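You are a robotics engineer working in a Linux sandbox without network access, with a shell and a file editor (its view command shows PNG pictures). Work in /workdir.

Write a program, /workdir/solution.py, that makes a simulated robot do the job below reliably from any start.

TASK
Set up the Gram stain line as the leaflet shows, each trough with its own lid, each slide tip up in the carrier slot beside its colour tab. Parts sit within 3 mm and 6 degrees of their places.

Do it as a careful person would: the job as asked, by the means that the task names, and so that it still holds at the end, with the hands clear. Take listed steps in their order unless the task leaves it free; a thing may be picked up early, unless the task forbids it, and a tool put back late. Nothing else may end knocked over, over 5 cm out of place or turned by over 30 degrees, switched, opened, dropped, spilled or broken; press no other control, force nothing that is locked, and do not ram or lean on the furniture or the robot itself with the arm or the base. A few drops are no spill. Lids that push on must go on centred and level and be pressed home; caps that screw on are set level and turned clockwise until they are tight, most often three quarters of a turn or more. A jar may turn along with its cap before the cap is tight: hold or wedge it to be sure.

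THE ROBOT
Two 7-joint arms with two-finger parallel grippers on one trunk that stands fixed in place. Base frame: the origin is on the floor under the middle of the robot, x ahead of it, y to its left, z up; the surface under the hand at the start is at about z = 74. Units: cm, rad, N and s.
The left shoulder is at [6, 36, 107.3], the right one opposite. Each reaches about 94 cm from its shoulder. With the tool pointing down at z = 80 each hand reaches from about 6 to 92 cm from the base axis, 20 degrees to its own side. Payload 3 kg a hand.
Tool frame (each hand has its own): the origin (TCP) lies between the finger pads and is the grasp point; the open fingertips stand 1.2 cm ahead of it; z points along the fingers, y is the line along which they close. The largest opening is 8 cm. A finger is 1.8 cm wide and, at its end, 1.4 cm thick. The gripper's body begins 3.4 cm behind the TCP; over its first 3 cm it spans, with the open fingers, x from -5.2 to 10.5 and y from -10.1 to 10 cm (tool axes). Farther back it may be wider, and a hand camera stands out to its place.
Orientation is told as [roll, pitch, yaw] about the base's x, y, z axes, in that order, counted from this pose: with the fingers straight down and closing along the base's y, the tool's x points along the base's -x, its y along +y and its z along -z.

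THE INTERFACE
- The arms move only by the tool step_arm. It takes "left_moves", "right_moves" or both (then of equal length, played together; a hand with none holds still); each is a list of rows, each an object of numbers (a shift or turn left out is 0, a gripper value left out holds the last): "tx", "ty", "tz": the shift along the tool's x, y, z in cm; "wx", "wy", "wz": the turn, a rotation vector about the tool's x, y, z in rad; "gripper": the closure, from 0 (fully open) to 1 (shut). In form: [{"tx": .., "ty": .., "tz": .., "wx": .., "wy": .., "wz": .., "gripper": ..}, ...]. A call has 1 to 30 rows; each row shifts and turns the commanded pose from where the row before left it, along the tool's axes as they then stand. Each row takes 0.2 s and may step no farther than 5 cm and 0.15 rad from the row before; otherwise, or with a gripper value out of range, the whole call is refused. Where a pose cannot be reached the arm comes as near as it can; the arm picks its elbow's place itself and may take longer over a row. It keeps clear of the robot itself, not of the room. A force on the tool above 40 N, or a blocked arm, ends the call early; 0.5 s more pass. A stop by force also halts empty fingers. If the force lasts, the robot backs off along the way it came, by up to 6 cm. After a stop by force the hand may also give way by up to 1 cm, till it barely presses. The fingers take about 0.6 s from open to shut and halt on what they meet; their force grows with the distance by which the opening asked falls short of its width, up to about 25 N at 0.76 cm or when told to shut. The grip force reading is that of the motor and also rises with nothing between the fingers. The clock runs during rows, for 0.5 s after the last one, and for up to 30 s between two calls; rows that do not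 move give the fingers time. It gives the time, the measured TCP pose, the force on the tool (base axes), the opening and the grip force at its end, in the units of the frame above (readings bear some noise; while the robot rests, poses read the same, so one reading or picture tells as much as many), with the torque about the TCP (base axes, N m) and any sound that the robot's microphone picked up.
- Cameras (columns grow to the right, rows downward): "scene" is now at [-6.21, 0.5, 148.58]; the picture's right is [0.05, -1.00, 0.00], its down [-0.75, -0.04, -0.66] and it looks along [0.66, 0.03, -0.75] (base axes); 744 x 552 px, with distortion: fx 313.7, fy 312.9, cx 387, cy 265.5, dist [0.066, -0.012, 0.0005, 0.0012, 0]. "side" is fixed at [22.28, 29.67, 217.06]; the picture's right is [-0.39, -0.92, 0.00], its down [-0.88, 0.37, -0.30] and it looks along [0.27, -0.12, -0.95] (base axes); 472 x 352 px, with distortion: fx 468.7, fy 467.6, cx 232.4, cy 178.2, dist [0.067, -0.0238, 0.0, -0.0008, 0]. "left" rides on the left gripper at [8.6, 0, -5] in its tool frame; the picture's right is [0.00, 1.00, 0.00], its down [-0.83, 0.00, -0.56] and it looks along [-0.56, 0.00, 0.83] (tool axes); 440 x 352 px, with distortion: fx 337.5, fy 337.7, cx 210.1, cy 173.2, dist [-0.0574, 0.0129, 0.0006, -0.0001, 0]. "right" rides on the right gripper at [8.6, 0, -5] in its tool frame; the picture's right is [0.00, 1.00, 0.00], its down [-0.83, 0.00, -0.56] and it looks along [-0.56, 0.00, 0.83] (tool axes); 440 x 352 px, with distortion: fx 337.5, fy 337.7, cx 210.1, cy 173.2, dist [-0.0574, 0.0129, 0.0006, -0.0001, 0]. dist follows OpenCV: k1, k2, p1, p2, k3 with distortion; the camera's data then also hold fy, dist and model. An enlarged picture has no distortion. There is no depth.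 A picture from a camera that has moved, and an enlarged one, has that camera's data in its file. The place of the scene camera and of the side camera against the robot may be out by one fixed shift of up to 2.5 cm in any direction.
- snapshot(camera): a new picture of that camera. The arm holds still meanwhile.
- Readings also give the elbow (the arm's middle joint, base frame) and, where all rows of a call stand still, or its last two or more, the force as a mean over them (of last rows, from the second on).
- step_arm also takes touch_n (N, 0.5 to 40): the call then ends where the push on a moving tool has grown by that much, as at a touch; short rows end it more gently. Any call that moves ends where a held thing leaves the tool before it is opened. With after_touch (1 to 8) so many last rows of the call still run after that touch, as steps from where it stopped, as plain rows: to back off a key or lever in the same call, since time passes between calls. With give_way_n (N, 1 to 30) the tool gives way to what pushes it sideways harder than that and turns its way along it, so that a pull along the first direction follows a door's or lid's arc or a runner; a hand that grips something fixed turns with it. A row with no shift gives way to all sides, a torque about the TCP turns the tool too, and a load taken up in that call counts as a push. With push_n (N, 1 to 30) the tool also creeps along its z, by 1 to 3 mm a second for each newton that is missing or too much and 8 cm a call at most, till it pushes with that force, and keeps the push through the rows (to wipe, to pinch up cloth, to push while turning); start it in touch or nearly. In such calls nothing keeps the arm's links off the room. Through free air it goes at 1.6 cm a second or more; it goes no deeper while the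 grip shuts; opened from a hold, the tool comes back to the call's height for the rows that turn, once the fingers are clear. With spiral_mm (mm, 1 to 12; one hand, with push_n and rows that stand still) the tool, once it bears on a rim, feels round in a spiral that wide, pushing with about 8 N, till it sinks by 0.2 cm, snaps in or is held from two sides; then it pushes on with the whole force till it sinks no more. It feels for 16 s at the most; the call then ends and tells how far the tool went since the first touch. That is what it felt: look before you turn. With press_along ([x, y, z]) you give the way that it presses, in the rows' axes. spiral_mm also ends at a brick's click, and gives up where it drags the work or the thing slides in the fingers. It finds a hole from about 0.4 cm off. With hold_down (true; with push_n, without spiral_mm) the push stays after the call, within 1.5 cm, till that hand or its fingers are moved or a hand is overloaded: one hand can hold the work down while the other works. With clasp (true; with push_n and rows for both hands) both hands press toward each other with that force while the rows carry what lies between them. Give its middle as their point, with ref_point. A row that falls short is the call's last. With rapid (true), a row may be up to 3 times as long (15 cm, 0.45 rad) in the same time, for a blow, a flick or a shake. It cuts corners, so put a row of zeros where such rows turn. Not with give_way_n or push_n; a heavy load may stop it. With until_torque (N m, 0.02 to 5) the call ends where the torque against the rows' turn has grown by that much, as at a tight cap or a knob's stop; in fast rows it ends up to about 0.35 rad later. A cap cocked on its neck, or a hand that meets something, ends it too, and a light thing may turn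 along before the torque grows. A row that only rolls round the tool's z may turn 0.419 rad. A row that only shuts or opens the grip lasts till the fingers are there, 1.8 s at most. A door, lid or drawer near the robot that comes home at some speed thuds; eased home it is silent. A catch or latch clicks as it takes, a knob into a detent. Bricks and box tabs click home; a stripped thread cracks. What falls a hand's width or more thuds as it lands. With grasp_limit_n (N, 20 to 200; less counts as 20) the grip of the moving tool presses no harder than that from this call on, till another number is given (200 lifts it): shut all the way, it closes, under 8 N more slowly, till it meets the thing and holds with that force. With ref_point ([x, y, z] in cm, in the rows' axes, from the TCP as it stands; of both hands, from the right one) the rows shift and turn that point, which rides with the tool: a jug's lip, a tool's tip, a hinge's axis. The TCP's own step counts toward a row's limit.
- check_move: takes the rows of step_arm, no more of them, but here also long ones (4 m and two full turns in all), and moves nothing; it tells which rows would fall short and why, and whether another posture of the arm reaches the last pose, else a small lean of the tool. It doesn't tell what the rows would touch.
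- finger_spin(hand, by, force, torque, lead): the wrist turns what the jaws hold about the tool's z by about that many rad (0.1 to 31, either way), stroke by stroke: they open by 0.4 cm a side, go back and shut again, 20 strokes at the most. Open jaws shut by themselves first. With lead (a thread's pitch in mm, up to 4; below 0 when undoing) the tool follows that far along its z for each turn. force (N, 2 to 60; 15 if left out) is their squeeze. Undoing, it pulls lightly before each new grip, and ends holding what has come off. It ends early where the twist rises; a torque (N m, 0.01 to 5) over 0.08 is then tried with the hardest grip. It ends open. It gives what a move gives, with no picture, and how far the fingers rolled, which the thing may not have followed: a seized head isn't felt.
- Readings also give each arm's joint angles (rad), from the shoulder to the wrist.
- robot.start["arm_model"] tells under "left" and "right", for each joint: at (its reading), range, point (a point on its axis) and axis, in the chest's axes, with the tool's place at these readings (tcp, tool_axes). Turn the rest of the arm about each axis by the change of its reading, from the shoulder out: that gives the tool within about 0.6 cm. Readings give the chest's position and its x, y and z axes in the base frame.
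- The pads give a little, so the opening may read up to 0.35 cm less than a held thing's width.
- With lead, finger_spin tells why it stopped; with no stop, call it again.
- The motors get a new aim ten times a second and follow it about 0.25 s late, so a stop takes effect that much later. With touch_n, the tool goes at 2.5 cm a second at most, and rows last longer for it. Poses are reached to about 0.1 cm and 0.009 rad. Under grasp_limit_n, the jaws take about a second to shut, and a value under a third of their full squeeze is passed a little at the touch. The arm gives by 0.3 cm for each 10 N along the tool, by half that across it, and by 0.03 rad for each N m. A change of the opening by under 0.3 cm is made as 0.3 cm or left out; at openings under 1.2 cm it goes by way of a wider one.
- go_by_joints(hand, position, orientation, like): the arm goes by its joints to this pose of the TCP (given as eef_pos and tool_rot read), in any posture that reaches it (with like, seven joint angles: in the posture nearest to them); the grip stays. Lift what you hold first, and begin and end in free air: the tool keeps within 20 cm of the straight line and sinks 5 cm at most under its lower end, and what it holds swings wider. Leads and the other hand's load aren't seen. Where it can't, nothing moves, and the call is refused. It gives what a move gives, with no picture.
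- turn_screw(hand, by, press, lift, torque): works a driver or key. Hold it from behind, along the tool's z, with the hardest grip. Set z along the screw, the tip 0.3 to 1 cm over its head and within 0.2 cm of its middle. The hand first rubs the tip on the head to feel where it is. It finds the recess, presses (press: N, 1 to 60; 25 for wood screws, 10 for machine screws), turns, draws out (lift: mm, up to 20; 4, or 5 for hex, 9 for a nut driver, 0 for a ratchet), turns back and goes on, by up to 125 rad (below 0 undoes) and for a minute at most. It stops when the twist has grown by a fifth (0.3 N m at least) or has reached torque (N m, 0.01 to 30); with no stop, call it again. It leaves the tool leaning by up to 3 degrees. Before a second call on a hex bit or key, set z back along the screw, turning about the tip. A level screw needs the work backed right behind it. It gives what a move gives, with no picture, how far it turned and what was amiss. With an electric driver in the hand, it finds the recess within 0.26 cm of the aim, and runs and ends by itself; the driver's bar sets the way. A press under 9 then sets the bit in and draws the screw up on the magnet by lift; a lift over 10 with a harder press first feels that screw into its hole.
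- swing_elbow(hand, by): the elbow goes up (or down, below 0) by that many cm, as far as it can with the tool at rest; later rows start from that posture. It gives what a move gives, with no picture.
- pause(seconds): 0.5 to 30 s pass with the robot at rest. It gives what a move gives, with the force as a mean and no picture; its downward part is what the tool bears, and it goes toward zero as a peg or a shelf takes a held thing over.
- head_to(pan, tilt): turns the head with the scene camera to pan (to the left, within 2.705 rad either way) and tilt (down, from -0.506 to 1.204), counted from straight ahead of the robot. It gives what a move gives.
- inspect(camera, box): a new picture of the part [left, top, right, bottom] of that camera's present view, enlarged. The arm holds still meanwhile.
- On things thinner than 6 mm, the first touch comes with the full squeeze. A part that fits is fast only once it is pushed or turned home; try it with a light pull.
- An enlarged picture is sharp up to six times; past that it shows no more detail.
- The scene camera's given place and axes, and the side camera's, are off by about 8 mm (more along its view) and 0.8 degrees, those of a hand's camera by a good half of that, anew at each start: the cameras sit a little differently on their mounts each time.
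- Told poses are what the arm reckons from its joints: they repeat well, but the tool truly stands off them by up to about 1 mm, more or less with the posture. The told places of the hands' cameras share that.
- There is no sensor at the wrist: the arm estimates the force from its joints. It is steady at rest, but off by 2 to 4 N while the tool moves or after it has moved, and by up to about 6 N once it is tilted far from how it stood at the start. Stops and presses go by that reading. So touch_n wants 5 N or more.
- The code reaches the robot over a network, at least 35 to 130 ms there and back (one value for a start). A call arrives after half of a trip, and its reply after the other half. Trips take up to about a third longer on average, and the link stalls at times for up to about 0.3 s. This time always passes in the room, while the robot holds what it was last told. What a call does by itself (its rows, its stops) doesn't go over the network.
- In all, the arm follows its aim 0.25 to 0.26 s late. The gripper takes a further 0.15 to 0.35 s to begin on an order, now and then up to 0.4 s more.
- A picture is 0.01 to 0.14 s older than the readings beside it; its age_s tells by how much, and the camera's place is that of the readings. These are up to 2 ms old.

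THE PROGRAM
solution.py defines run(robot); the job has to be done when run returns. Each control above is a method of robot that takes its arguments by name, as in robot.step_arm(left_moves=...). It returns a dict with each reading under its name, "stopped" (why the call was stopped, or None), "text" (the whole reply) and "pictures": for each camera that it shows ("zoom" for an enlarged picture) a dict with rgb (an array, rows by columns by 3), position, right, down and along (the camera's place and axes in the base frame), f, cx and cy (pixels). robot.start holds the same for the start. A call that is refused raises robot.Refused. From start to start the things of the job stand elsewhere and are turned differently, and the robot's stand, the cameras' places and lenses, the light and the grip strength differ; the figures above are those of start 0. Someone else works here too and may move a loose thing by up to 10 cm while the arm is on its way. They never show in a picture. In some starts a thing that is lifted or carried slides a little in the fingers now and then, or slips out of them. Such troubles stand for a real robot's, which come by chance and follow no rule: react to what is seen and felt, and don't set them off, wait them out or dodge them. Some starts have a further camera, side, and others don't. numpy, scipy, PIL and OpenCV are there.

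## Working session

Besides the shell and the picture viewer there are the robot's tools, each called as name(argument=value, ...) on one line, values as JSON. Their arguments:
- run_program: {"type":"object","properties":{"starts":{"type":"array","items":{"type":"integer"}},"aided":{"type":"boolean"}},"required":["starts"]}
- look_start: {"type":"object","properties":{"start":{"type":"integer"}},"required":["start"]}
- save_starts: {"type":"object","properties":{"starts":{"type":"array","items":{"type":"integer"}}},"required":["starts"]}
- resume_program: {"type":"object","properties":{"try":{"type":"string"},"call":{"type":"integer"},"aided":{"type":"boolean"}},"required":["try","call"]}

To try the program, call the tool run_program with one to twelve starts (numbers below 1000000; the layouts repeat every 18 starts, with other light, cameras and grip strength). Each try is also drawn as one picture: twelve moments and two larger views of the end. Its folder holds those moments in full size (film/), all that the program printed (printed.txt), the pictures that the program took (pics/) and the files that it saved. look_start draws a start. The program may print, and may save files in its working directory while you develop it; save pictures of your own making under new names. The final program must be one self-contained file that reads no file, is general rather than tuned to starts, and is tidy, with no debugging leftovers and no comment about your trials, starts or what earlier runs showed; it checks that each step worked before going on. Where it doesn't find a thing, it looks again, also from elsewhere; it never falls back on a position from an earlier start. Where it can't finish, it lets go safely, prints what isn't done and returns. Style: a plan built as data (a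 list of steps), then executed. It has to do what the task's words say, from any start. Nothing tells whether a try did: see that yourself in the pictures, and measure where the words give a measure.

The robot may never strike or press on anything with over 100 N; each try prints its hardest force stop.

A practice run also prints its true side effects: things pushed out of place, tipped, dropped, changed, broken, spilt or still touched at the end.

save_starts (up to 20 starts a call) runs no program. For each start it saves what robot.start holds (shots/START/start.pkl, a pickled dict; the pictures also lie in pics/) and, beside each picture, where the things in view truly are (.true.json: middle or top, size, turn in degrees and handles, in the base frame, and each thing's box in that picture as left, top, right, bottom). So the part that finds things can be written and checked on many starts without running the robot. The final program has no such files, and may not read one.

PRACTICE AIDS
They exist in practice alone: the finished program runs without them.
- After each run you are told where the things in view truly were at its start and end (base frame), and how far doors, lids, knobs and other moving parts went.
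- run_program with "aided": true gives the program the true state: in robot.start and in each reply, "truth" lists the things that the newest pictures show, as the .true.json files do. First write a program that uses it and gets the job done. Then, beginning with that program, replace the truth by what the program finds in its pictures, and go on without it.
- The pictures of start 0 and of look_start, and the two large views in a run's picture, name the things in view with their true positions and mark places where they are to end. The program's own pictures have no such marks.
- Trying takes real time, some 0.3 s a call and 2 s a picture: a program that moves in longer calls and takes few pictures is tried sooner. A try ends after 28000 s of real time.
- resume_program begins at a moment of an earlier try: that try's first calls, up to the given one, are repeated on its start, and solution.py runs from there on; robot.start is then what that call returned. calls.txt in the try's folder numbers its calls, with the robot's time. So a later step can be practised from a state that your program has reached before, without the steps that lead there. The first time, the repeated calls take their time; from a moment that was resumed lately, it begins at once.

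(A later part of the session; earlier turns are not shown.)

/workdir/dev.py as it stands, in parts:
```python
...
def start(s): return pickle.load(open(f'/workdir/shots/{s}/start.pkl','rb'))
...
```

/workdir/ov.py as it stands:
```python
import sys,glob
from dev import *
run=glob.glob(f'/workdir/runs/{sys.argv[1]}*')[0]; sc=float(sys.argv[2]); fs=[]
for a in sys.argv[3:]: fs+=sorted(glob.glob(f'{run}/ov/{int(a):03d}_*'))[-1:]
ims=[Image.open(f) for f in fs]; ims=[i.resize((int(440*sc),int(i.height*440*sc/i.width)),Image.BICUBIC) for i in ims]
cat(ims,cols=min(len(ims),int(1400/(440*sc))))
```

```bash
cd /workdir; for s in 15 16 17; do echo == $s; grep -E "IDENT|CHAOS|find_again|detour|review|survey" runs/011_start$s/log.txt | cut -c1-230; done
```

```text
== 15
 62.5 survey [] (18.9s)
153.3 IDENT brown trough 4 target [37.55 39.02 77.05] (array([37.18, 38.14, 77.  ]), 'tilt 2') TRUE [37.2, 38.3, 77.0] yaw -79.0 tilt 0 z [74.0, 80.0] (27s)
153.3 find_again brown trough [37.19 38.05 74.05|0.000 0.000 0.201] (28.8s)
225.5 CHAOS white trough
247.3 IDENT white trough 4 target [ 53.93 -23.19  77.05] (array([ 53.59, -22.75,  76.91]), 'tilt 0') TRUE [53.6, -22.8, 77.0] yaw -90.0 tilt 0 z [74.0, 80.0] (9s)
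247.3 find_again white trough [53.59 -22.74 74.05|0.000 0.000 -0.006] (9.9s)
356.0 CHAOS brown lid
375.6 IDENT brown lid 4 target [ 46.31 -26.04  75.35] (array([ 46.21, -25.8 ,  75.34]), 'tilt 3') TRUE [46.2, -25.9, 75.4] yaw -152.0 tilt 4 z [74.0, 76.9] (4s)
375.6 find_again brown lid [46.15 -25.83 74.04|-0.054 0.001 -1.083] (4.2s)
426.3 CHAOS white lid
449.8 IDENT white lid 4 target [55.07 27.02 75.35] (array([55.1 , 26.73, 75.71]), 'tilt 9') TRUE [55.1, 26.8, 75.7] yaw -126.0 tilt 13 z [73.9, 77.6] (3s)
449.8 find_again white lid [54.99 26.56 74.43|-0.155 -0.008 -0.637] (4.2s)
494.1 IDENT white lid 4 target [55.4  27.45 75.35] (array([55.13, 26.71, 75.72]), 'tilt 12') TRUE [55.1, 26.8, 75.7] yaw -126.0 tilt 13 z [73.9, 77.6] (4s)
494.1 find_again white lid [54.98 26.48 74.45|-0.209 -0.010 -0.624] (4.4s)
603.0 CHAOS black carrier
628.7 IDENT black carrier 4 target [45.42 -9.58 79.  ] (array([48.14, -9.93, 77.61]), 'tilt 14') TRUE [48.1, -10.0, 77.7] yaw 91.0 tilt 13 z [74.9, 80.5] (22s)
628.7 find_again black carrier [47.74 -9.93 75.96|0.003 0.237 0.012] (22.6s)
685.8 review [] (2.1s)
== 16
 69.5 survey [] (18.4s)
107.2 CHAOS purple trough
131.2 IDENT purple trough 4 target [ 63.96 -49.13  76.98] (array([ 63.47, -48.87,  76.91]), 'tilt 0') TRUE [63.6, -48.9, 77.0] yaw 97.0 tilt 0 z [74.0, 80.0] (10s)
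131.2 find_again purple trough [63.47 -48.88 73.98|0.000 0.000 0.124] (11.8s)
189.6 CHAOS brown trough
217.2 IDENT brown trough 4 target [54.8   2.31 86.19] False TRUE [21.4, 4.4, 7.0] yaw -9.0 tilt 90 z [4.6, 9.4] (21s)
313.1 CHAOS red trough
330.2 IDENT red trough 2 target [57.38 27.99 76.38] (array([56.91, 27.82, 76.92]), 'tilt 85') TRUE [57.0, 27.9, 77.0] yaw -89.0 tilt 95 z [74.0, 80.0] (12s)
330.2 find_again red trough [54.87 30.00 76.65|1.480 0.062 0.746] (13.0s)
347.9 detour red trough  (2.4s)
386.5 IDENT red trough 4 target [55.94 28.44 76.38] (array([55.54, 28.41, 76.91]), 'tilt 93') TRUE [55.6, 28.5, 77.0] yaw -91.0 tilt 93 z [74.0, 80.0] (22s)
386.5 find_again red trough [58.06 26.78 77.08|-1.627 0.081 0.991] (23.6s)
413.7 detour red trough  (29.4s)
548.8 IDENT purple lid 4 target [66.3  40.49 75.28] (array([66.23, 40.58, 75.25]), 'tilt 0') TRUE [66.2, 40.7, 75.3] yaw -43.0 tilt 0 z [74.0, 76.6] (4s)
548.8 find_again purple lid [66.23 40.58 73.98|0.000 0.000 0.824] (4.9s)
589.9 detour white lid  (9.3s)
632.4 IDENT white lid 2 target [59.97 21.62 75.28] (array([60.17, 21.42, 75.2 ]), 'tilt 0') TRUE [60.2, 21.5, 75.3] yaw 95.0 tilt 0 z [74.0, 76.6] (5s)
632.4 find_again white lid [60.17 21.43 73.98|0.000 0.000 0.093] (6.2s)
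643.4 detour white lid  (13.8s)
741.0 CHAOS red lid
769.2 IDENT red lid 4 target [ 50.6  -22.66  93.79] (array([ 55.12, -12.51,  80.75]), 'tilt 1') TRUE [45.5, -27.2, 76.1] yaw -82.0 tilt 10 z [73.9, 78.3] (3s)
769.2 find_again red lid [55.12 -12.50 79.45|0.009 0.003 -0.000] (3.7s)
810.0 CHAOS teal drip pan
837.1 IDENT teal drip pan 3 target [43.63  0.35 75.08] (array([43.38,  0.35, 75.35]), 'tilt 3') TRUE [43.4, 0.4, 75.4] yaw -39.0 tilt 3 z [74.0, 76.8] (5s)
837.1 find_again teal drip pan [43.44 0.35 74.25|-0.041 -0.036 0.882] (5.7s)
903.4 CHAOS black carrier
920.8 IDENT black carrier 2 target [ 56.35 -20.7   75.68] (array([ 54.06, -20.41,  77.56]), 'tilt 12') TRUE [54.1, -20.4, 77.6] yaw -90.0 tilt 12 z [74.9, 80.3] (12s)
920.8 find_again black carrier [53.71 -20.40 75.90|0.005 0.209 -0.006] (12.6s)
975.1 review ['brown trough', 'brown lid'] (1.3s)
995.8 IDENT brown trough 4 target [54.8   2.31 86.19] False TRUE [21.4, 4.4, 7.0] yaw -9.0 tilt 90 z [4.6, 9.4] (18s)
1037.8 review ['brown trough', 'brown lid'] (1.2s)
1058.5 IDENT brown trough 4 target [54.8   2.31 86.19] False TRUE [21.4, 4.4, 7.0] yaw -9.0 tilt 90 z [4.6, 9.4] (15s)
1096.7 review ['brown trough', 'brown lid'] (1.6s)
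== 17
 68.1 survey [] (19.4s)
142.2 CHAOS brown trough
168.9 IDENT brown trough 4 target [62.13 21.05 79.42] (array([58.95, 19.82, 83.55]), 'tilt 22') TRUE [58.8, 19.9, 83.6] yaw -76.0 tilt 22 z [79.2, 88.1] (28s)
168.9 find_again brown trough [58.69 18.74 80.76|-0.345 0.162 0.187] (29.7s)
292.0 IDENT red trough 4 target [60.25 48.2  76.99] (array([60.06, 48.54, 76.92]), 'tilt 0') TRUE [59.9, 48.5, 77.0] yaw 144.0 tilt 0 z [74.0, 80.0] (10s)
292.0 find_again red trough [60.07 48.54 73.99|0.000 0.000 0.944] (11.2s)
317.6 CHAOS red trough
341.6 IDENT red trough 4 target [57.75 44.9  76.99] (array([57.62, 44.63, 76.92]), 'tilt 0') TRUE [57.5, 44.6, 77.0] yaw 129.0 tilt 0 z [74.0, 80.0] (9s)
341.6 find_again red trough [57.63 44.63 73.99|0.000 0.000 0.689] (10.0s)
514.1 CHAOS teal drip pan
540.5 IDENT teal drip pan 4 target [51.21  6.59 75.09] (array([51.01,  6.15, 75.36]), 'tilt 9') TRUE [50.9, 6.2, 75.4] yaw 1.0 tilt 8 z [74.0, 76.9] (25s)
540.5 find_again teal drip pan [51.18 6.16 74.27|-0.157 0.001 1.587] (26.4s)
632.7 CHAOS black carrier
657.8 IDENT black carrier 4 target [58.46 -8.13 86.93] (array([60.04, -9.23, 75.51]), 'tilt 83') TRUE [27.1, -7.9, 1.8] yaw 163.0 tilt 90 z [0.0, 3.6] (17s)
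657.8 find_again black carrier [59.97 -10.92 75.31|-1.451 0.090 -0.030] (17.6s)
682.6 detour black carrier  (1.5s)
682.6 review ['black carrier', 'white slide', 'orange slide', 'yellow slide', 'blue slide', 'pink slide', 'green slide'] (1.3s)
703.0 IDENT black carrier 4 target [60.04 -9.23 75.51] False TRUE [27.1, -7.9, 1.8] yaw 163.0 tilt 90 z [0.0, 3.6] (24s)
762.3 IDENT black carrier 4 target [ 50.13 -58.87  78.94] False TRUE [27.1, -7.9, 1.8] yaw 163.0 tilt 90 z [0.0, 3.6] (25s)
819.4 IDENT black carrier 4 target [39.29 21.56 78.94] False TRUE [27.1, -7.9, 1.8] yaw 163.0 tilt 90 z [0.0, 3.6] (21s)
854.8 review ['black carrier', 'white slide', 'orange slide', 'yellow slide', 'blue slide', 'pink slide', 'green slide'] (0.9s)
874.6 IDENT black carrier 4 target [60.04 -9.23 75.51] (array([59.27, -8.88, 75.15]), 'tilt 88') TRUE [27.1, -7.9, 1.8] yaw 163.0 tilt 90 z [0.0, 3.6] (17s)
874.6 find_again black carrier [59.27 -10.58 75.08|-1.528 -0.335 -0.013] (17.7s)
898.6 detour black carrier  (0.7s)
898.6 review ['black carrier', 'white slide', 'orange slide', 'yellow slide', 'blue slide', 'pink slide', 'green slide'] (1.2s)
```

```bash
cd /workdir && for s in 18 24 26; do echo == $s; grep -E "IDENT|CHAOS|detour|review|survey" runs/011_start$s/log.txt | cut -c1-200 | head -24; done
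```

```text
== 18
 68.3 survey [] (19.5s)
107.5 CHAOS purple trough
132.4 IDENT purple trough 4 target [ 80.21 -33.26  76.45] (array([ 79.68, -32.98,  76.29]), 'tilt 90') TRUE [79.7, -33.0, 76.4] yaw 39.0 tilt 90 z [74.0, 78.8] (9s)
147.6 detour purple trough  (3.7s)
235.5 CHAOS red trough
260.5 IDENT red trough 4 target [53.87 47.13 76.45] (array([53.3 , 46.53, 76.95]), 'tilt 0') TRUE [53.3, 46.5, 77.0] yaw 22.0 tilt 0 z [74.0, 80.0] (21s)
328.4 CHAOS white lid
352.9 IDENT white lid 4 target [60.4  19.98 84.32] (array([60.31, 26.21, 77.04]), 'tilt 1') TRUE [60.4, 26.2, 77.0] yaw -143.0 tilt 0 z [75.7, 78.3] (7s)
399.1 CHAOS red lid
424.9 IDENT red lid 4 target [56.98 -7.27 75.35] (array([53.94, -7.12, 76.87]), 'tilt 19') TRUE [53.9, -7.1, 76.9] yaw 101.0 tilt 19 z [73.8, 80.1] (9s)
523.3 CHAOS black carrier
550.3 IDENT black carrier 4 target [48.22  3.88 75.85] (array([48.27,  3.92, 75.77]), 'tilt 90') TRUE [48.3, 3.9, 75.8] yaw 38.0 tilt 90 z [74.0, 77.6] (10s)
566.1 detour black carrier  (2.4s)
601.6 detour black carrier  (10.5s)
676.7 review ['purple trough', 'brown trough', 'purple lid', 'brown lid'] (1.2s)
694.0 IDENT purple trough 4 target [45.78 -6.48 77.05] (array([45.33, -6.13, 76.91]), 'tilt 0') TRUE [45.3, -6.2, 77.0] yaw -173.0 tilt 0 z [74.0, 80.0] (29s)
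784.9 IDENT brown trough 4 target [47.86 34.24 76.45] (array([47.2 , 33.7 , 76.97]), 'tilt 0') TRUE [47.3, 33.7, 77.0] yaw -166.0 tilt 0 z [74.0, 80.0] (30s)
834.9 CHAOS brown trough
862.1 IDENT brown trough 4 target [51.49 17.67 76.45] (array([50.49, 17.24, 77.39]), 'tilt 90') TRUE [50.5, 17.2, 77.4] yaw -6.0 tilt 90 z [74.0, 80.9] (26s)
892.9 detour brown trough  (2.9s)
993.3 IDENT brown trough 4 target [46.13 34.39 79.48] (array([46.09, 34.24, 79.38]), 'tilt 90') TRUE [46.1, 34.2, 79.4] yaw 90.0 tilt 90 z [74.0, 84.8] (9s)
1067.5 IDENT brown trough 4 target [46.19 34.51 79.48] (array([46.12, 34.31, 79.39]), 'tilt 90') TRUE [46.2, 34.3, 79.4] yaw 89.0 tilt 90 z [74.0, 84.8] (12s)
1142.4 IDENT brown trough 4 target [45.77 34.36 79.48] (array([46.16, 34.41, 79.37]), 'tilt 90') TRUE [46.2, 34.4, 79.4] yaw 89.0 tilt 90 z [74.0, 84.8] (10s)
1218.8 CHAOS purple lid
== 24
 60.3 survey [] (19.7s)
116.4 IDENT purple trough 4 target [ 78.48 -32.49  77.08] (array([ 78.18, -32.57,  76.87]), 'tilt 0') TRUE [78.2, -32.5, 77.0] yaw 67.0 tilt 0 z [74.0, 80.0] (27s)
180.6 IDENT purple trough 4 target [ 78.68 -32.58  77.08] (array([ 78.13, -32.55,  76.9 ]), 'tilt 0') TRUE [78.2, -32.5, 77.0] yaw 67.0 tilt 0 z [74.0, 80.0] (10s)
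220.4 IDENT purple trough 4 target [ 78.63 -38.53  77.08] (array([ 78.17, -38.5 ,  76.9 ]), 'tilt 0') TRUE [78.2, -38.4, 77.0] yaw 67.0 tilt 0 z [74.0, 80.0] (11s)
250.3 CHAOS purple trough
273.5 IDENT purple trough 4 target [ 76.74 -31.62  77.08] (array([ 75.94, -31.71,  76.89]), 'tilt 0') TRUE [75.9, -31.6, 77.0] yaw 57.0 tilt 0 z [74.0, 80.0] (22s)
331.3 IDENT purple trough 4 target [ 76.72 -31.05  77.08] (array([ 76.01, -31.65,  76.9 ]), 'tilt 0') TRUE [76.0, -31.6, 77.0] yaw 58.0 tilt 0 z [74.0, 80.0] (22s)
438.1 CHAOS white trough
463.5 IDENT white trough 4 target [71.78  1.19 84.55] False TRUE [69.5, -0.7, 78.1] yaw 27.0 tilt 90 z [75.7, 80.5] (21s)
588.4 IDENT red trough 4 target [61.06 46.44 77.08] (array([60.59, 45.99, 77.  ]), 'tilt 1') TRUE [60.5, 45.9, 77.0] yaw -179.0 tilt 0 z [74.0, 80.0] (13s)
672.3 IDENT red trough 4 target [60.88 46.62 77.08] (array([60.47, 46.19, 77.01]), 'tilt 1') TRUE [60.4, 46.1, 77.0] yaw -180.0 tilt 0 z [74.0, 80.0] (11s)
761.5 IDENT red trough 4 target [61.18 46.59 77.08] (array([60.66, 46.11, 77.  ]), 'tilt 1') TRUE [60.6, 46.1, 77.0] yaw 180.0 tilt 0 z [74.0, 80.0] (11s)
844.0 IDENT red trough 4 target [61.17 46.7  77.08] (array([60.71, 46.27, 77.01]), 'tilt 1') TRUE [60.7, 46.2, 77.0] yaw -180.0 tilt 0 z [74.0, 80.0] (9s)
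930.1 IDENT red trough 4 target [61.15 46.67 77.08] (array([60.7 , 46.21, 77.  ]), 'tilt 0') TRUE [60.6, 46.1, 77.0] yaw -180.0 tilt 0 z [74.0, 80.0] (8s)
1006.5 IDENT red trough 4 target [61.13 46.72 77.08] (array([60.68, 46.28, 76.98]), 'tilt 0') TRUE [60.6, 46.2, 77.0] yaw -180.0 tilt 0 z [74.0, 80.0] (9s)
1087.1 IDENT red trough 4 target [60.9  46.94 77.08] (array([60.48, 46.49, 77.01]), 'tilt 1') TRUE [60.4, 46.4, 77.0] yaw -180.0 tilt 0 z [74.0, 80.0] (9s)
1213.4 IDENT brown lid 4 target [ 61.97 -28.76  75.38] (array([ 62.17, -28.82,  75.22]), 'tilt 0') TRUE [62.2, -28.7, 75.3] yaw -86.0 tilt 0 z [74.0, 76.6] (3s)
1314.8 IDENT teal drip pan 4 target [53.24 14.62 76.48] (array([54.14, 14.66, 75.15]), 'tilt 1') TRUE [54.1, 14.6, 75.1] yaw 0.0 tilt 0 z [74.0, 76.2] (7s)
1396.6 IDENT teal drip pan 4 target [52.99 14.07 76.48] (array([54.12, 14.65, 75.11]), 'tilt 0') TRUE [54.1, 14.6, 75.1] yaw 0.0 tilt 0 z [74.0, 76.2] (7s)
1478.0 IDENT teal drip pan 4 target [53.24 14.14 76.48] (array([54.26, 14.67, 75.09]), 'tilt 0') TRUE [54.2, 14.6, 75.1] yaw 0.0 tilt 0 z [74.0, 76.2] (7s)
1560.2 IDENT teal drip pan 4 target [53.43 14.73 76.48] (array([54.41, 14.74, 75.08]), 'tilt 0') TRUE [54.4, 14.7, 75.1] yaw 1.0 tilt 0 z [74.0, 76.2] (7s)
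1642.4 IDENT teal drip pan 4 target [53.17 14.88 76.48] (array([54.21, 14.89, 75.1 ]), 'tilt 0') TRUE [54.2, 14.8, 75.1] yaw 2.0 tilt 0 z [74.0, 76.2] (7s)
1724.3 IDENT teal drip pan 4 target [53.13 15.17 76.48] (array([54.15, 15.12, 75.13]), 'tilt 0') TRUE [54.1, 15.1, 75.1] yaw 3.0 tilt 0 z [74.0, 76.2] (9s)
1808.5 IDENT teal drip pan 4 target [54.65 15.5  75.18] (array([54.24, 15.08, 75.12]), 'tilt 0') TRUE [54.2, 15.0, 75.1] yaw 3.0 tilt 0 z [74.0, 76.2] (7s)
== 26
 59.4 survey [] (18.3s)
 96.7 CHAOS purple trough
118.6 IDENT purple trough 4 target [ 57.18 -35.7   76.41] (array([ 56.73, -35.62,  76.28]), 'tilt 90') TRUE [56.8, -35.6, 76.4] yaw 143.0 tilt 90 z [74.0, 78.8] (11s)
186.9 CHAOS brown trough
223.1 IDENT brown trough 4 target [35.04 17.82 86.06] (array([28.29, 27.85, 76.95]), 'tilt 2') TRUE [28.3, 27.9, 77.0] yaw -29.0 tilt 0 z [74.0, 80.0] (20s)
290.3 CHAOS white trough
312.0 IDENT white trough 4 target [ 51.94 -26.2   77.01] (array([ 52.13, -26.39,  76.32]), 'tilt 90') TRUE [52.2, -26.4, 76.4] yaw 132.0 tilt 90 z [74.0, 78.8] (23s)
341.1 detour white trough  (4.6s)
417.9 CHAOS red trough
443.7 IDENT red trough 4 target [36.61 23.3  77.01] (array([36.75, 23.72, 76.64]), 'tilt 84') TRUE [36.7, 23.8, 76.7] yaw -106.0 tilt 84 z [74.0, 79.4] (30s)
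478.0 detour red trough  (14.6s)
525.7 detour red trough  (13.2s)
```

```bash
cd /workdir && awk '$1>=132 && $1<=232' runs/011_start18/log.txt | grep -v "track\|  fit\|settle" | cut -c1-260
```

```text
132.4   #80 swing [31.5, -37.29, 127.7] [-0.11, 0.644, 0.187, 1.6, -0.347, 0.649, -2.55]
132.4 IDENT purple trough 4 target [ 80.21 -33.26  76.45] (array([ 79.68, -32.98,  76.29]), 'tilt 90') TRUE [79.7, -33.0, 76.4] yaw 39.0 tilt 90 z [74.0, 78.8] (9s)
132.4 find_again purple trough [79.46 -30.00 76.45|1.571 0.000 0.069] (10.6s)
132.4 choose purple trough None (0.1s)
147.6   #82 r 26  [31.82, -49.89, 103.77] [-0.003, -0.005, 0.0] F [1.7, 0.5, -1.1] o 7.95   
147.6 free_spots purple trough 18 (2.2s)
147.6 choose purple trough ('right', 0.3, '[46.59 -11.11 79.45|0.000 -0.750 0.003]', '[74.60 -35.75 76.12|-0.000 0.821 -1.502]') (0.9s)
147.6 detour purple trough  (3.7s)
156.2   #85 r 20  [75.01, -41.66, 81.54] [0.002, 0.815, -1.499] F [-0.7, 0.3, 0.0] o 1.54   
161.3   #87 r 17 {'touch_n': 7.0} [74.64, -35.71, 76.11] [0.002, 0.815, -1.499] F [-0.7, 0.4, -0.2] o 1.54   
162.5   #88 r 1 {'grasp_limit_n': 200} [74.58, -35.79, 76.18] [0.003, 0.822, -1.504] F [-0.9, 0.3, -0.5] o 0.26   
162.5 pick right purple trough (True, '[79.59 -30.10 76.38|1.571 -0.003 0.063]', 'TRUE [79.7, -33.0, 76.4] yaw 93.0 tilt 90 z [74.0, 78.8]') (1.2s)
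170.1   #90 r 26  [46.38, -11.13, 88.3] [-0.01, -0.747, 0.007] F [1.6, -0.5, -3.2] o 0.26   
170.1 check_hold right ('[46.19 -5.86 82.91|0.002 0.004 1.573]', 'TRUE [46.2, -5.9, 85.9] yaw 180.0 tilt 0 z [82.8, 88.9]') (0.1s)
174.5   #92 r 18 {'touch_n': 7.0} [46.46, -11.18, 80.26] [0.002, -0.754, -0.002] F [0.1, 0.3, -1.6] o 0.26   
176.4   #93 r 5 {'touch_n': 7.0} [46.46, -11.29, 79.4] [0.0, -0.754, 0.0] F [0.1, 0.2, 0.0] o 0.26 the force on the tool changed by  
178.0   #94 r 1  [46.45, -11.17, 79.39] [0.0, -0.754, 0.0] F [0.3, 0.3, -1.0] o 1.45   
180.1   #95 r 7  [41.01, -11.26, 85.2] [0.0, -0.754, 0.0] F [0.7, 0.5, -3.0] o 1.45   
180.1 release right purple trough ('[46.28 -5.98 74.04|-0.006 -0.002 1.572]', 'TRUE [46.3, -5.9, 77.0] yaw 180.0 tilt 0 z [74.0, 80.0]') (0.0s)
183.2   #96 r 16  [37.71, -25.85, 93.5] [-0.002, -0.464, 0.004] F [0.9, -0.8, -2.1] o 8.0  ['right hand out of reach, approached as far as the arm canrow 8 (row 8: joint 4 at its end (1 is at the shoulder); short by 1.0 cm and 0.0'] 
184.6   #97 r 9  [37.76, -26.13, 93.65] [-0.003, -0.456, 0.005] F [0.3, -0.5, -1.8] o 8.0  ['right hand out of reach, approached as far as the arm canrow 1 (row 1: joint 4 at its end (1 is at the shoulder); short by 1.2 cm and 0.0'] 
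184.6 choose white trough ('right', 4.8, '[60.19 10.18 79.85|0.000 -0.000 0.003]', '[72.28 -16.96 79.35|0.000 -0.000 0.675]') (0.2s)
187.9   #99 r 12  [72.28, -17.01, 87.47] [-0.004, -0.002, 0.674] F [-0.9, 0.2, 0.0] o 6.0   
190.0   #100 swing [29.88, -25.7, 127.01] [0.485, 0.674, -0.243, 1.63, 0.199, 0.859, -0.511]
194.7   #102 r 17 {'touch_n': 7.0} [72.2, -16.93, 79.29] [-0.007, 0.002, 0.656] F [0.9, 0.9, -0.7] o 6.0   
196.4   #103 r 1 {'grasp_limit_n': 200} [72.19, -16.93, 79.28] [-0.007, 0.002, 0.656] F [1.1, 0.8, -0.8] o 4.77   
196.4 pick right white trough (True, '[72.24 -16.89 73.94|-0.003 -0.001 0.655]', 'TRUE [72.2, -16.9, 77.0] yaw -52.0 tilt 0 z [74.0, 80.0]') (0.7s)
200.9   #105 r 17  [60.16, 10.15, 89.44] [0.003, 0.007, 0.005] F [0.0, 0.7, -1.1] o 4.77   
200.9 check_hold right ('[60.20 10.26 84.08|0.006 0.006 0.002]', 'TRUE [60.2, 10.2, 87.1] yaw -90.0 tilt 1 z [84.1, 90.2]') (0.7s)
205.7   #107 r 17 {'touch_n': 7.0} [60.12, 10.01, 81.7] [-0.005, -0.002, 0.003] F [-0.8, -0.7, 0.3] o 4.77   
205.7 check_hold right ('[60.23 10.08 76.36|-0.002 -0.004 0.002]', 'TRUE [60.2, 10.0, 79.4] yaw -90.0 tilt 0 z [76.4, 82.5]') (0.1s)
209.0   #109 r 11 {'touch_n': 7.0} [60.23, 10.18, 79.76] [-0.007, 0.002, 0.004] F [-0.8, -2.0, 5.1] o 4.77   
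210.6   #110 r 1  [60.22, 10.18, 79.76] [-0.007, 0.002, 0.004] F [0.7, -0.6, -0.1] o 5.97   
212.6   #111 r 7  [60.19, 10.27, 87.45] [-0.007, 0.002, 0.004] F [0.7, -0.1, -1.6] o 5.97   
212.6 release right white trough ('[60.24 10.17 74.44|-0.006 -0.000 0.002]', 'TRUE [60.3, 10.2, 77.5] yaw -90.0 tilt 0 z [74.5, 80.5]') (0.0s)
212.6 inspect_seat white trough (True, '[60.19 10.18 74.55|0.000 0.000 0.003]') (0.5s)
218.3   #113 r 19  [32.17, -50.19, 104.01] [0.0, 0.002, 0.007] F [-0.7, 1.3, -1.0] o 7.96   
219.8   #114 swing [-11.9, -34.5, 134.62] [-0.211, -0.822, -0.281, 2.843, -0.229, 1.114, -0.309]
219.8 choose red trough ('left', 4.8, '[60.22 2.58 79.85|0.000 -0.000 0.003]', '[54.15 52.57 79.35|0.000 -0.000 -0.951]') (0.8s)
222.9   #116 l 11  [54.08, 52.65, 87.15] [-0.003, -0.002, -0.946] F [0.7, -0.2, 0.3] o 6.0   
227.2   #118 l 16 {'touch_n': 7.0} [54.37, 52.61, 79.31] [-0.002, -0.002, -0.955] F [1.0, -1.4, 0.0] o 6.0   
228.9   #119 l 1 {'grasp_limit_n': 200} [54.37, 52.61, 79.3] [-0.004, -0.002, -0.955] F [0.9, -1.4, -0.1] o 4.75   
228.9 pick left red trough (True, '[54.35 52.62 73.93|0.001 0.001 2.187]', 'TRUE [54.3, 52.6, 77.0] yaw 35.0 tilt 0 z [74.0, 80.0]') (0.7s)
232.0   #121 l 10  [55.01, 46.92, 88.4] [-0.003, 0.153, -0.845] F [0.7, -1.3, -0.8] o 4.75   
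```

```bash
cd /workdir && awk '$1>=478 && $1<=560' runs/011_start26/log.txt | grep -v "track\|  fit\|settle" | cut -c1-300 | head -50
```

```text
478.0   #236 swing [-12.3, 35.22, 134.3] [-0.183, -0.834, -0.311, 2.85, -0.253, 1.119, -0.281]
478.0 free_spots red trough 64 (0.6s)
478.0 choose red trough None (0.0s)
478.0   #238 check right hand would fall short: row 4 (row 4: the arm would meet the other arm; short by 1.5 cm and 0.052 rad; another posture of the arm reaches the last pose)
478.0   #239 check right hand would fall short: row 4 (row 4: the arm would meet the other arm; short by 1.5 cm and 0.052 rad; another posture of the arm reaches the last pose)
478.0   #240 check right hand would fall short: row 4, 5, 6, 7 (row 4: the arm would meet the other arm; short by 13.2 cm and 0.506 rad; another posture of the arm reaches the last pose)
478.0   #241 check right hand would fall short: row 4, 5, 6, 7 (row 4: the arm would meet the other arm; short by 13.2 cm and 0.506 rad; another posture of the arm reaches the last pose)
478.0   #242 check right hand would fall short: row 4, 5, 6, 7 (row 4: the arm would meet the other arm; short by 13.2 cm and 0.506 rad; another posture of the arm reaches the last pose)
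478.0   #243 check right hand would fall short: row 4, 5, 6, 7 (row 4: the arm would meet the other arm; short by 13.2 cm and 0.506 rad; another posture of the arm reaches the last pose)
478.0   #244 check right hand would fall short: row 4 (row 4: the arm would meet the other arm; short by 1.5 cm and 0.052 rad; another posture of the arm reaches the last pose)
478.0   #245 check right hand would fall short: row 4, 5, 6, 7 (row 4: the arm would meet the other arm; short by 18.2 cm and 0.698 rad; another posture of the arm reaches the last pose)
478.0   #246 check right hand would fall short: row 4, 5, 6, 7, 8 (row 4: the arm would meet the other arm; short by 18.2 cm and 0.698 rad; another posture of the arm reaches the last pose)
478.0   #247 check right hand would fall short: row 4, 5, 6, 7, 8 (row 4: the arm would meet the other arm; short by 18.2 cm and 0.698 rad; another posture of the arm reaches the last pose)
478.0   #248 check right hand would fall short: row 4, 5, 6, 7, 8, 9, 10 (row 4: the arm would meet the other arm; short by 18.2 cm and 0.698 rad; another posture of the arm reaches the last pose)
478.0   #249 check right hand would fall short: row 4, 5, 6, 7 (row 4: the arm would meet the other arm; short by 13.2 cm and 0.506 rad; another posture of the arm reaches the last pose)
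478.0   #250 check right hand would fall short: row 4, 5, 6, 7 (row 4: the arm would meet the other arm; short by 13.2 cm and 0.506 rad; another posture of the arm reaches the last pose)
478.0   #251 check right hand would fall short: row 4, 5, 6, 7 (row 4: the arm would meet the other arm; short by 13.2 cm and 0.506 rad; another posture of the arm reaches the last pose)
478.0   #252 check right hand would fall short: row 4, 5, 6, 7 (row 4: the arm would meet the other arm; short by 13.2 cm and 0.506 rad; another posture of the arm reaches the last pose)
478.0   #253 check right hand would fall short: row 4 (row 4: the arm would meet the other arm; short by 1.5 cm and 0.052 rad; another posture of the arm reaches the last pose)
478.0   #254 check right hand would fall short: row 4 (row 4: the arm would meet the other arm; short by 1.5 cm and 0.052 rad; another posture of the arm reaches the last pose)
478.0   #255 check right hand would fall short: row 4, 5, 6, 7, 8, 9, 10 (row 4: the arm would meet the other arm; short by 18.2 cm and 0.698 rad; another posture of the arm reaches the last pose)
478.0   #256 check right hand would fall short: row 4, 5, 6, 7, 8 (row 4: the arm would meet the other arm; short by 18.2 cm and 0.698 rad; another posture of the arm reaches the last pose)
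478.0   #257 check right hand would fall short: row 4, 5, 6, 7, 8, 9, 10 (row 4: the arm would meet the other arm; short by 18.2 cm and 0.698 rad; another posture of the arm reaches the last pose)
478.0   #258 check right hand would fall short: row 4, 5, 6, 7, 8, 9, 10 (row 4: the arm would meet the other arm; short by 18.2 cm and 0.698 rad; another posture of the arm reaches the last pose)
478.0   #259 check right hand would fall short: row 4, 5, 6, 7 (row 4: the arm would meet the other arm; short by 13.2 cm and 0.506 rad; another posture of the arm reaches the last pose)
478.0   #260 check right hand would fall short: row 4, 5, 6, 7 (row 4: the arm would meet the other arm; short by 13.2 cm and 0.506 rad; another posture of the arm reaches the last pose)
478.0   #261 check right hand would fall short: row 4, 5, 6, 7 (row 4: the arm would meet the other arm; short by 13.2 cm and 0.506 rad; another posture of the arm reaches the last pose)
478.0   #262 check right hand would fall short: row 4, 5, 6, 7 (row 4: the arm would meet the other arm; short by 13.2 cm and 0.506 rad; another posture of the arm reaches the last pose)
478.0   #263 check right hand would fall short: row 4 (row 4: the arm would meet the other arm; short by 1.5 cm and 0.052 rad; another posture of the arm reaches the last pose)
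478.0   #264 check right hand would fall short: row 4 (row 4: the arm would meet the other arm; short by 1.5 cm and 0.052 rad; another posture of the arm reaches the last pose)
478.0   #265 check right hand would fall short: row 4 (row 4: the arm would meet the other arm; short by 1.5 cm and 0.052 rad; another posture of the arm reaches the last pose)
478.0   #266 check right hand would fall short: row 4 (row 4: the arm would meet the other arm; short by 1.5 cm and 0.052 rad; another posture of the arm reaches the last pose)
478.0   #267 check right hand would fall short: row 4, 5, 6, 7, 8, 9, 10, 11 (row 4: the arm would meet the other arm; short by 18.2 cm and 0.698 rad; another posture of the arm reaches the last pose)
478.0 choose red trough None (10.7s)
478.0 choose red trough ('right', np.float64(6.0), '[23.90 28.00 78.01|0.000 -0.000 2.098]', '[32.37 25.16 78.22|0.109 0.002 2.861]') (2.5s)
478.0 detour red trough  (14.6s)
499.6   #269 r 26  [32.54, 25.91, 86.22] [0.114, -0.007, 2.862] F [-0.1, -2.5, -0.1] o 7.18   
500.8   #270 swing [20.01, -13.29, 126.11] [0.93, 0.709, 0.286, 1.588, -0.23, 0.993, -1.562]
504.9   #272 r 17 {'touch_n': 7.0} [32.34, 25.21, 78.18] [0.108, 0.01, 2.861] F [0.1, -1.9, 0.6] o 7.18   
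506.4   #273 r 1 {'grasp_limit_n': 200} [32.32, 25.22, 78.17] [0.108, 0.01, 2.861] F [0.0, -1.8, 0.4] o 5.98   
506.4 pick right red trough (True, '[37.48 26.70 76.25|1.464 -0.006 -0.284]', 'TRUE [36.7, 23.8, 76.7] yaw -106.0 tilt 84 z [74.0, 79.4]') (0.4s)
510.6   #275 r 15  [23.98, 27.85, 85.49] [0.0, 0.003, 2.103] F [0.4, -1.8, -1.3] o 5.98   
510.6 check_hold right ('[28.82 25.48 83.83|1.572 0.002 -1.041]', 'TRUE [26.3, 23.9, 83.9] yaw 70.0 tilt 90 z [81.5, 86.4]') (0.4s)
514.6   #277 r 15 {'touch_n': 7.0} [23.95, 27.88, 78.85] [0.0, 0.003, 2.103] F [0.7, -2.8, 0.6] o 5.98   
516.1   #278 r 5 {'touch_n': 7.0} [23.97, 27.92, 77.9] [0.002, 0.009, 2.103] F [0.4, -3.1, 3.8] o 5.98   
517.3   #279 r 1  [23.98, 27.9, 77.72] [0.002, 0.009, 2.103] F [0.5, -2.9, 0.7] o 7.18   
519.2   #280 r 7  [23.99, 27.92, 85.73] [0.002, 0.009, 2.103] F [0.3, -1.9, -1.6] o 7.18   
519.2 release right red trough ('[28.85 25.46 76.31|1.569 -0.003 -1.041]', 'TRUE [26.3, 24.0, 76.4] yaw -150.0 tilt 90 z [74.0, 78.8]') (0.0s)
519.2 choose red trough None (0.4s)
524.7   #281 r 21  [31.95, -50.06, 104.08] [0.0, 0.0, -0.002] F [-0.1, -1.7, 0.0] o 7.98   
```

```bash
cd /workdir && awk '$1>=524 && $1<=565' runs/011_start26/log.txt | grep -v "track\|  fit\|settle\|check right" | cut -c1-330 | head -30; echo; awk '$1>=862 && $1<=965' runs/011_start18/log.txt | grep -v "track\|  fit\|settle\|check right" | cut -c1-330 | head -40
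```

```text
524.7   #281 r 21  [31.95, -50.06, 104.08] [0.0, 0.0, -0.002] F [-0.1, -1.7, 0.0] o 7.98   
525.7   #282 swing [-5.61, -22.08, 134.49] [-0.759, -0.833, 0.258, 2.852, 0.211, 1.114, -0.675]
525.7 free_spots red trough 72 (0.6s)
525.7 choose red trough ('right', 0.3, '[21.47 33.66 79.41|0.000 -0.750 2.098]', '[26.84 18.21 76.01|0.005 0.819 -2.609]') (11.8s)
525.7 detour red trough  (13.2s)
545.6   #297 r 29  [22.76, 8.82, 86.43] [0.002, 0.735, -2.97] F [-0.7, -4.7, 1.6] o 1.54   
548.8   #298 r 8  [21.91, 15.19, 81.49] [0.007, 0.815, -2.611] F [-0.7, -3.1, 2.1] o 1.54   
550.1   #299 swing [4.22, -14.9, 132.11] [-1.293, -0.475, 2.628, 2.293, -1.833, 0.41, -0.48]
555.4   #301 r 17 {'touch_n': 7.0} [26.9, 18.15, 76.08] [-0.004, 0.819, -2.62] F [-0.8, -4.5, 1.5] o 1.54   
556.6   #302 r 1 {'grasp_limit_n': 200} [26.9, 18.14, 76.07] [-0.002, 0.819, -2.618] F [-1.1, -4.3, 1.5] o 0.28   
556.6 pick right red trough (True, '[28.93 25.44 76.36|1.571 0.002 -1.046]', 'TRUE [26.4, 23.9, 76.4] yaw 121.0 tilt 90 z [74.0, 78.8]') (1.5s)
560.2   #304 r 25  [24.43, 24.85, 82.01] [-0.005, 0.136, 2.981] F [0.9, -3.1, -1.1] o 0.28  ['right hand out of reach, approached as far as the arm canrow 14 (row 14: the arm would meet the other arm; short by 0.9 cm and 0.122 rad)'] 
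561.2   #305 r 14  [24.44, 24.87, 82.09] [-0.005, 0.136, 2.983] F [0.8, -2.8, -1.3] o 0.28  ['right hand out of reach, approached as far as the arm canrow 2 (row 2: the arm would meet the other arm; short by 0.7 cm and 0.0 rad)'] 
563.1   #306 r 7 {'touch_n': 7.0} [24.47, 24.87, 79.1] [-0.004, 0.134, 2.983] F [-0.6, -2.0, -0.4] o 0.28   
564.3   #307 r 1  [24.46, 24.88, 79.1] [-0.002, 0.134, 2.983] F [-0.5, -2.0, 0.3] o 1.47   

862.1   #395 l 14  [47.89, 13.55, 92.15] [-0.002, -0.002, 0.836] F [1.7, -0.4, -2.3] o 7.95   
862.1 IDENT brown trough 4 target [51.49 17.67 76.45] (array([50.49, 17.24, 77.39]), 'tilt 90') TRUE [50.5, 17.2, 77.4] yaw -6.0 tilt 90 z [74.0, 80.9] (26s)
862.1 find_again brown trough [50.82 20.22 77.40|1.574 -0.196 -0.111] (27.9s)
862.1 choose brown trough None (0.1s)
891.6   #397 l 13  [32.16, 50.21, 103.73] [-0.007, -0.002, -0.002] F [1.9, 0.5, -2.1] o 7.95   
892.9   #398 swing [-12.1, 35.3, 134.39] [-0.182, -0.827, -0.318, 2.85, -0.253, 1.11, -0.286]
892.9 free_spots brown trough 48 (0.6s)
892.9 choose brown trough None (0.0s)
892.9 choose brown trough ('right', np.float64(6.0), '[46.12 32.54 84.08|0.000 -0.785 1.574]', '[45.69 17.77 78.07|-0.005 0.981 3.027]') (1.9s)
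892.9 detour brown trough  (2.9s)
902.3   #401 r 28  [39.07, 18.5, 85.0] [0.0, 0.983, 3.026] F [-0.3, -0.2, -0.9] o 7.2   
903.7   #402 r 4  [39.06, 18.54, 82.59] [-0.004, 0.983, 3.023] F [0.4, 0.5, -0.1] o 7.2   
904.9   #403 swing [7.68, -9.31, 125.99] [-1.482, -0.731, 2.632, 1.922, -1.126, 0.714, -0.785]
909.6   #405 r 18 {'touch_n': 7.0} [45.72, 17.7, 78.01] [-0.003, 0.981, 3.03] F [-0.3, 0.1, -1.2] o 7.2   
911.4   #406 r 1 {'grasp_limit_n': 200} [45.71, 17.71, 78.01] [-0.005, 0.983, 3.03] F [-0.3, 0.1, -1.1] o 5.97   
911.4 pick right brown trough (True, '[50.85 20.21 77.27|1.576 -0.198 -0.108]', 'TRUE [50.5, 17.2, 77.4] yaw -6.0 tilt 90 z [74.0, 80.9]') (0.5s)
917.5   #408 r 26  [46.13, 32.44, 88.75] [-0.003, -0.787, 1.58] F [-0.6, 0.8, -1.3] o 5.97   
917.5 check_hold right ('[49.12 34.08 84.12|-3.003 1.569 0.146]', 'TRUE [46.1, 34.0, 84.2] yaw 90.0 tilt 90 z [78.7, 89.6]') (0.1s)
920.1   #410 r 9 {'touch_n': 7.0} [46.04, 32.48, 84.95] [-0.003, -0.791, 1.574] F [0.7, 0.3, -0.5] o 5.97   
921.9   #411 r 5 {'touch_n': 7.0} [46.1, 32.46, 83.99] [0.0, -0.79, 1.573] F [0.5, -0.2, 1.0] o 5.97 the force on the tool changed by  
923.1   #412 r 1  [46.1, 32.46, 83.99] [0.0, -0.79, 1.573] F [0.5, -0.4, 0.5] o 7.17   
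925.2   #413 r 7  [46.13, 26.81, 89.59] [0.0, -0.79, 1.573] F [-0.4, -0.3, -0.8] o 7.17   
925.2 release right brown trough ('[49.07 34.13 79.39|-1.286 1.569 1.858]', 'TRUE [46.1, 34.0, 79.4] yaw 90.0 tilt 90 z [74.0, 84.8]') (0.0s)
933.8   #419 r 21  [31.91, -50.0, 103.97] [-0.002, 0.0, -0.001] F [0.6, 0.9, -0.4] o 7.96   
935.0   #420 swing [-6.2, -22.68, 134.52] [-0.724, -0.831, 0.229, 2.857, 0.185, 1.107, -0.649]
935.0   #421 check left hand would fall short: row 2, 9, 10 (row 2: joint 4 at its end (1 is at the shoulder); short by 7.7 cm and 0.192 rad; another posture of the arm reaches the last pose)
935.0 choose brown trough ('right', np.float64(4.8), '[55.57 17.77 77.55|0.000 1.047 -3.138]', '[46.07 34.11 83.99|0.002 -0.523 0.001]') (4.2s)
943.4   #423 r 23  [42.05, 34.02, 90.93] [0.002, -0.524, 0.0] F [0.2, -1.1, -1.9] o 5.97   
948.3   #425 r 17 {'touch_n': 7.0} [46.21, 34.04, 83.97] [0.002, -0.524, 0.0] F [-0.1, -0.2, -1.4] o 5.97   
950.0   #426 r 1 {'grasp_limit_n': 200} [46.22, 34.03, 83.98] [0.002, -0.524, 0.0] F [-0.2, -0.2, -1.4] o 4.79   
950.0 pick right brown trough (True, '[49.27 34.08 79.38|-1.829 1.567 1.314]', 'TRUE [46.1, 34.0, 79.4] yaw 90.0 tilt 90 z [74.0, 84.8]') (1.0s)
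952.2   #428 r 5  [46.19, 34.08, 92.67] [0.002, -0.524, 0.0] F [1.1, 0.2, -3.6] o 4.79   
956.0   #429 r 29  [50.52, 25.85, 89.27] [-0.004, 0.246, 1.527] F [0.6, 0.5, -1.6] o 4.79  ['right hand out of reach, approached as far as the arm canrow 16 (row 16: the arm is stretched; short by 0.3 cm and 0.052 rad)'] 
960.1   #430 r 17  [46.27, 34.0, 87.73] [0.005, -0.525, 0.004] F [1.2, -1.4, -2.4] o 4.79   
960.1 check_hold right ('[49.36 34.09 83.13|-1.801 1.564 1.347]', 'TRUE [46.2, 34.0, 83.1] yaw 90.0 tilt 90 z [77.7, 88.6]') (0.1s)
962.4   #432 r 7 {'touch_n': 7.0} [46.21, 34.1, 84.72] [0.006, -0.524, -0.005] F [0.8, 0.4, -1.6] o 4.79   
964.0   #433 r 5 {'touch_n': 7.0} [46.2, 34.14, 83.98] [0.002, -0.525, -0.003] F [0.4, -0.6, 3.7] o 4.79   
```

```bash
cd /workdir && python - <<'E'
from dev import *
s=start(0); m=s['arm_model']
for side in ('left','right'):
    print(side)
    for k,v in m[side].items(): print(' ',k,v)
E
```

```text
left
  at [0.11938, -0.01676, 0.03578, 2.30733, 0.00105, 0.85085, 0.15446]
  range [[-2.86234, 2.86234], [-1.72788, 1.72788], [-2.86234, 2.86234], [0.10472, 3.03687], [-2.86234, 2.86234], [-0.57596, 3.12414], [-3.64774, 2.07694]]
  point [[6.0, 36.0, 0.0], [6.0, 36.0, 0.0], [5.47, 36.06, 31.6], [13.62, 34.79, 31.73], [47.53, 29.5, 12.62], [47.53, 29.5, 12.62], [56.22, 28.14, 1.93]]
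  axis [[0.0, 0.0, -1.0], [0.1191, 0.9929, 0.0], [0.0167, -0.002, -0.9999], [0.1545, 0.988, 0.0006], [-0.743, 0.1158, 0.6592], [0.1538, 0.9881, -0.0001], [-0.0002, 0.0002, 1.0]]
  slides [False, False, False, False, False, False, False]
  tcp [56.23, 28.14, -8.07]
  tool_axes [[-1.0, 0.0, -0.0002], [0.0, 1.0, -0.0002], [0.0002, -0.0002, -1.0]]
right
  at [0.1686, -0.27524, 0.1604, 2.4836, 0.05323, 0.93166, 0.2899]
  range [[-2.86234, 2.86234], [-1.72788, 1.72788], [-2.86234, 2.86234], [0.10472, 3.03687], [-2.86234, 2.86234], [-0.57596, 3.12414], [-3.64774, 2.07694]]
  point [[6.0, -36.0, 0.0], [6.0, -36.0, 0.0], [-2.47, -37.44, 30.41], [5.04, -34.83, 32.62], [39.13, -24.16, 16.29], [39.13, -24.16, 16.29], [47.55, -21.64, 5.58]]
  axis [[0.0, 0.0, 1.0], [-0.1679, 0.9858, 0.0], [-0.2679, -0.0456, 0.9624], [-0.3173, 0.9473, -0.0434], [0.7683, 0.2299, -0.5974], [-0.2872, 0.9579, -0.0007], [-0.0009, -0.001, -1.0]]
  slides [False, False, False, False, False, False, False]
  tcp [47.54, -21.65, -4.42]
  tool_axes [[-1.0, -0.0014, 0.0009], [-0.0014, 1.0, -0.001], [-0.0009, -0.001, -1.0]]
```

```bash
cd /workdir && head -8 runs/011_start24/printed.txt; awk '$1>=60 && $1<=100 || $1>=116 && $1<=160' runs/011_start24/log.txt | grep -v "check right" | cut -c1-250 | head -70
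```

```text
purple trough: it has moved from where it was
purple trough: it has moved from where it was
purple trough: it is not where it was
purple trough: dropped on purpose
purple trough: it has moved from where it was
white trough: dropped on purpose
white trough: it was not found
red trough: it met something above its place
 60.3   #43 r 19  [31.81, -49.92, 103.82] [0.0, 0.0, -0.002] F [1.7, 1.4, 2.1] o 7.99   
 60.3 calibrate right ('[70.24 10.19 74.58|0.000 0.000 0.002]', array([147.33, 151.24, 144.72], dtype=float32)) (3.0s)
 60.3     fit [ 0.769 -0.412  1.922 -0.005 -0.009  0.001] [0.93]
 60.3     track paper [-0.54 1.39 -0.00|-0.000 -0.014 0.007] 0.95
 60.3     settle white [82.46 9.10 74.08|0.000 0.000 0.003] 0.69
 60.3 find_stand ((['white', 'orange', 'yellow', 'blue', 'pink', 'green'], ['pink', 'orange', 'yellow', 'green', 'white', 'blue']), '[82.46 9.10 74.08|0.000 0.000 0.003]', '[94.79 5.32 74.08|-0.000 0.506 -0.191]') (0.6s)
 60.3 survey [] (19.7s)
 60.3 choose purple trough ('right', 0.3, '[64.96 25.62 79.98|0.000 -0.600 1.573]', '[73.57 -30.15 79.48|0.000 -0.600 1.134]') (0.4s)
 86.2   #51 r 14  [71.43, -34.15, 85.97] [0.0, -0.6, 1.127] F [-0.5, -1.2, 1.8] o 1.55   
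 86.2     track purple [0.02 0.26 -0.05|0.000 0.000 -0.005] 0.61
 86.2     track purple [-0.83 -0.51 -0.01|0.000 0.000 -0.057] 0.70
 91.8   #53 r 16 {'touch_n': 7.0} [73.27, -30.59, 79.63] [-0.001, -0.6, 1.175] F [-1.0, -1.0, 2.6] o 1.55   
 92.9   #54 r 1 {'grasp_limit_n': 200} [73.26, -30.58, 79.62] [0.0, -0.6, 1.173] F [-0.7, -1.1, 2.9] o 0.27   
 92.9     settle purple [78.07 -32.95 74.12|0.000 0.003 2.746] 0.34
 94.2   #56 r 1  [73.26, -30.58, 79.62] [0.0, -0.6, 1.173] F [-0.8, -1.3, 2.7] o 1.46   
 96.2   #57 r 7  [71.51, -34.75, 86.16] [0.0, -0.6, 1.173] F [-0.8, 1.2, 0.6] o 1.46   
 96.2 release right purple trough ('[77.98 -32.99 74.08|0.000 0.000 2.737]', 'TRUE [78.2, -32.5, 77.0] yaw 67.0 tilt 0 z [74.0, 80.0]') (0.0s)
 96.2 recover right purple trough  (0.0s)
 99.5   #58 r 14  [31.99, -49.96, 104.0] [0.003, 0.002, -0.005] F [2.3, 0.4, -0.5] o 7.99   
116.4   #71 r 14  [83.58, -34.07, 92.82] [0.002, -0.002, 2.84] F [-2.1, 1.0, 2.3] o 7.99   
116.4 IDENT purple trough 4 target [ 78.48 -32.49  77.08] (array([ 78.18, -32.57,  76.87]), 'tilt 0') TRUE [78.2, -32.5, 77.0] yaw 67.0 tilt 0 z [74.0, 80.0] (27s)
116.4 find_again purple trough [78.18 -32.55 74.08|0.000 0.000 2.745] (28.5s)
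116.4 choose purple trough ('right', 0.3, '[64.96 25.62 79.98|0.000 -0.600 1.573]', '[73.43 -30.30 79.48|0.000 -0.600 1.174]') (0.3s)
147.9   #74 r 18  [71.71, -34.37, 86.03] [-0.005, -0.602, 1.173] F [1.6, 0.0, 1.6] o 1.48   
147.9     track purple [-0.01 0.03 -0.05|0.000 -0.000 -0.001] 0.60
147.9     track purple [-0.89 -0.85 0.01|0.000 -0.000 -0.017] 0.55
153.1   #76 r 17 {'touch_n': 7.0} [73.4, -30.18, 79.54] [-0.005, -0.602, 1.174] F [-0.9, -1.0, 1.9] o 1.48   
154.2   #77 r 1 {'grasp_limit_n': 200} [73.41, -30.18, 79.54] [0.004, -0.597, 1.171] F [-0.3, -1.8, 1.2] o 0.27   
154.2     settle purple [78.16 -32.57 74.03|0.000 -0.002 2.744] 0.46
155.6   #79 r 1  [73.41, -30.18, 79.54] [0.004, -0.597, 1.171] F [-0.5, -1.7, 1.1] o 1.46   
157.5   #80 r 7  [71.65, -34.37, 86.12] [0.004, -0.597, 1.171] F [1.0, 0.0, 0.1] o 1.46   
157.5 release right purple trough ('[78.18 -32.58 74.03|0.000 -0.000 2.744]', 'TRUE [78.2, -32.5, 77.0] yaw 67.0 tilt 0 z [74.0, 80.0]') (0.0s)
157.5 recover right purple trough  (0.0s)
```

```bash
cd /workdir && python ov.py 011_start24 1 52 55 75 78
```

```text
(no output)
```

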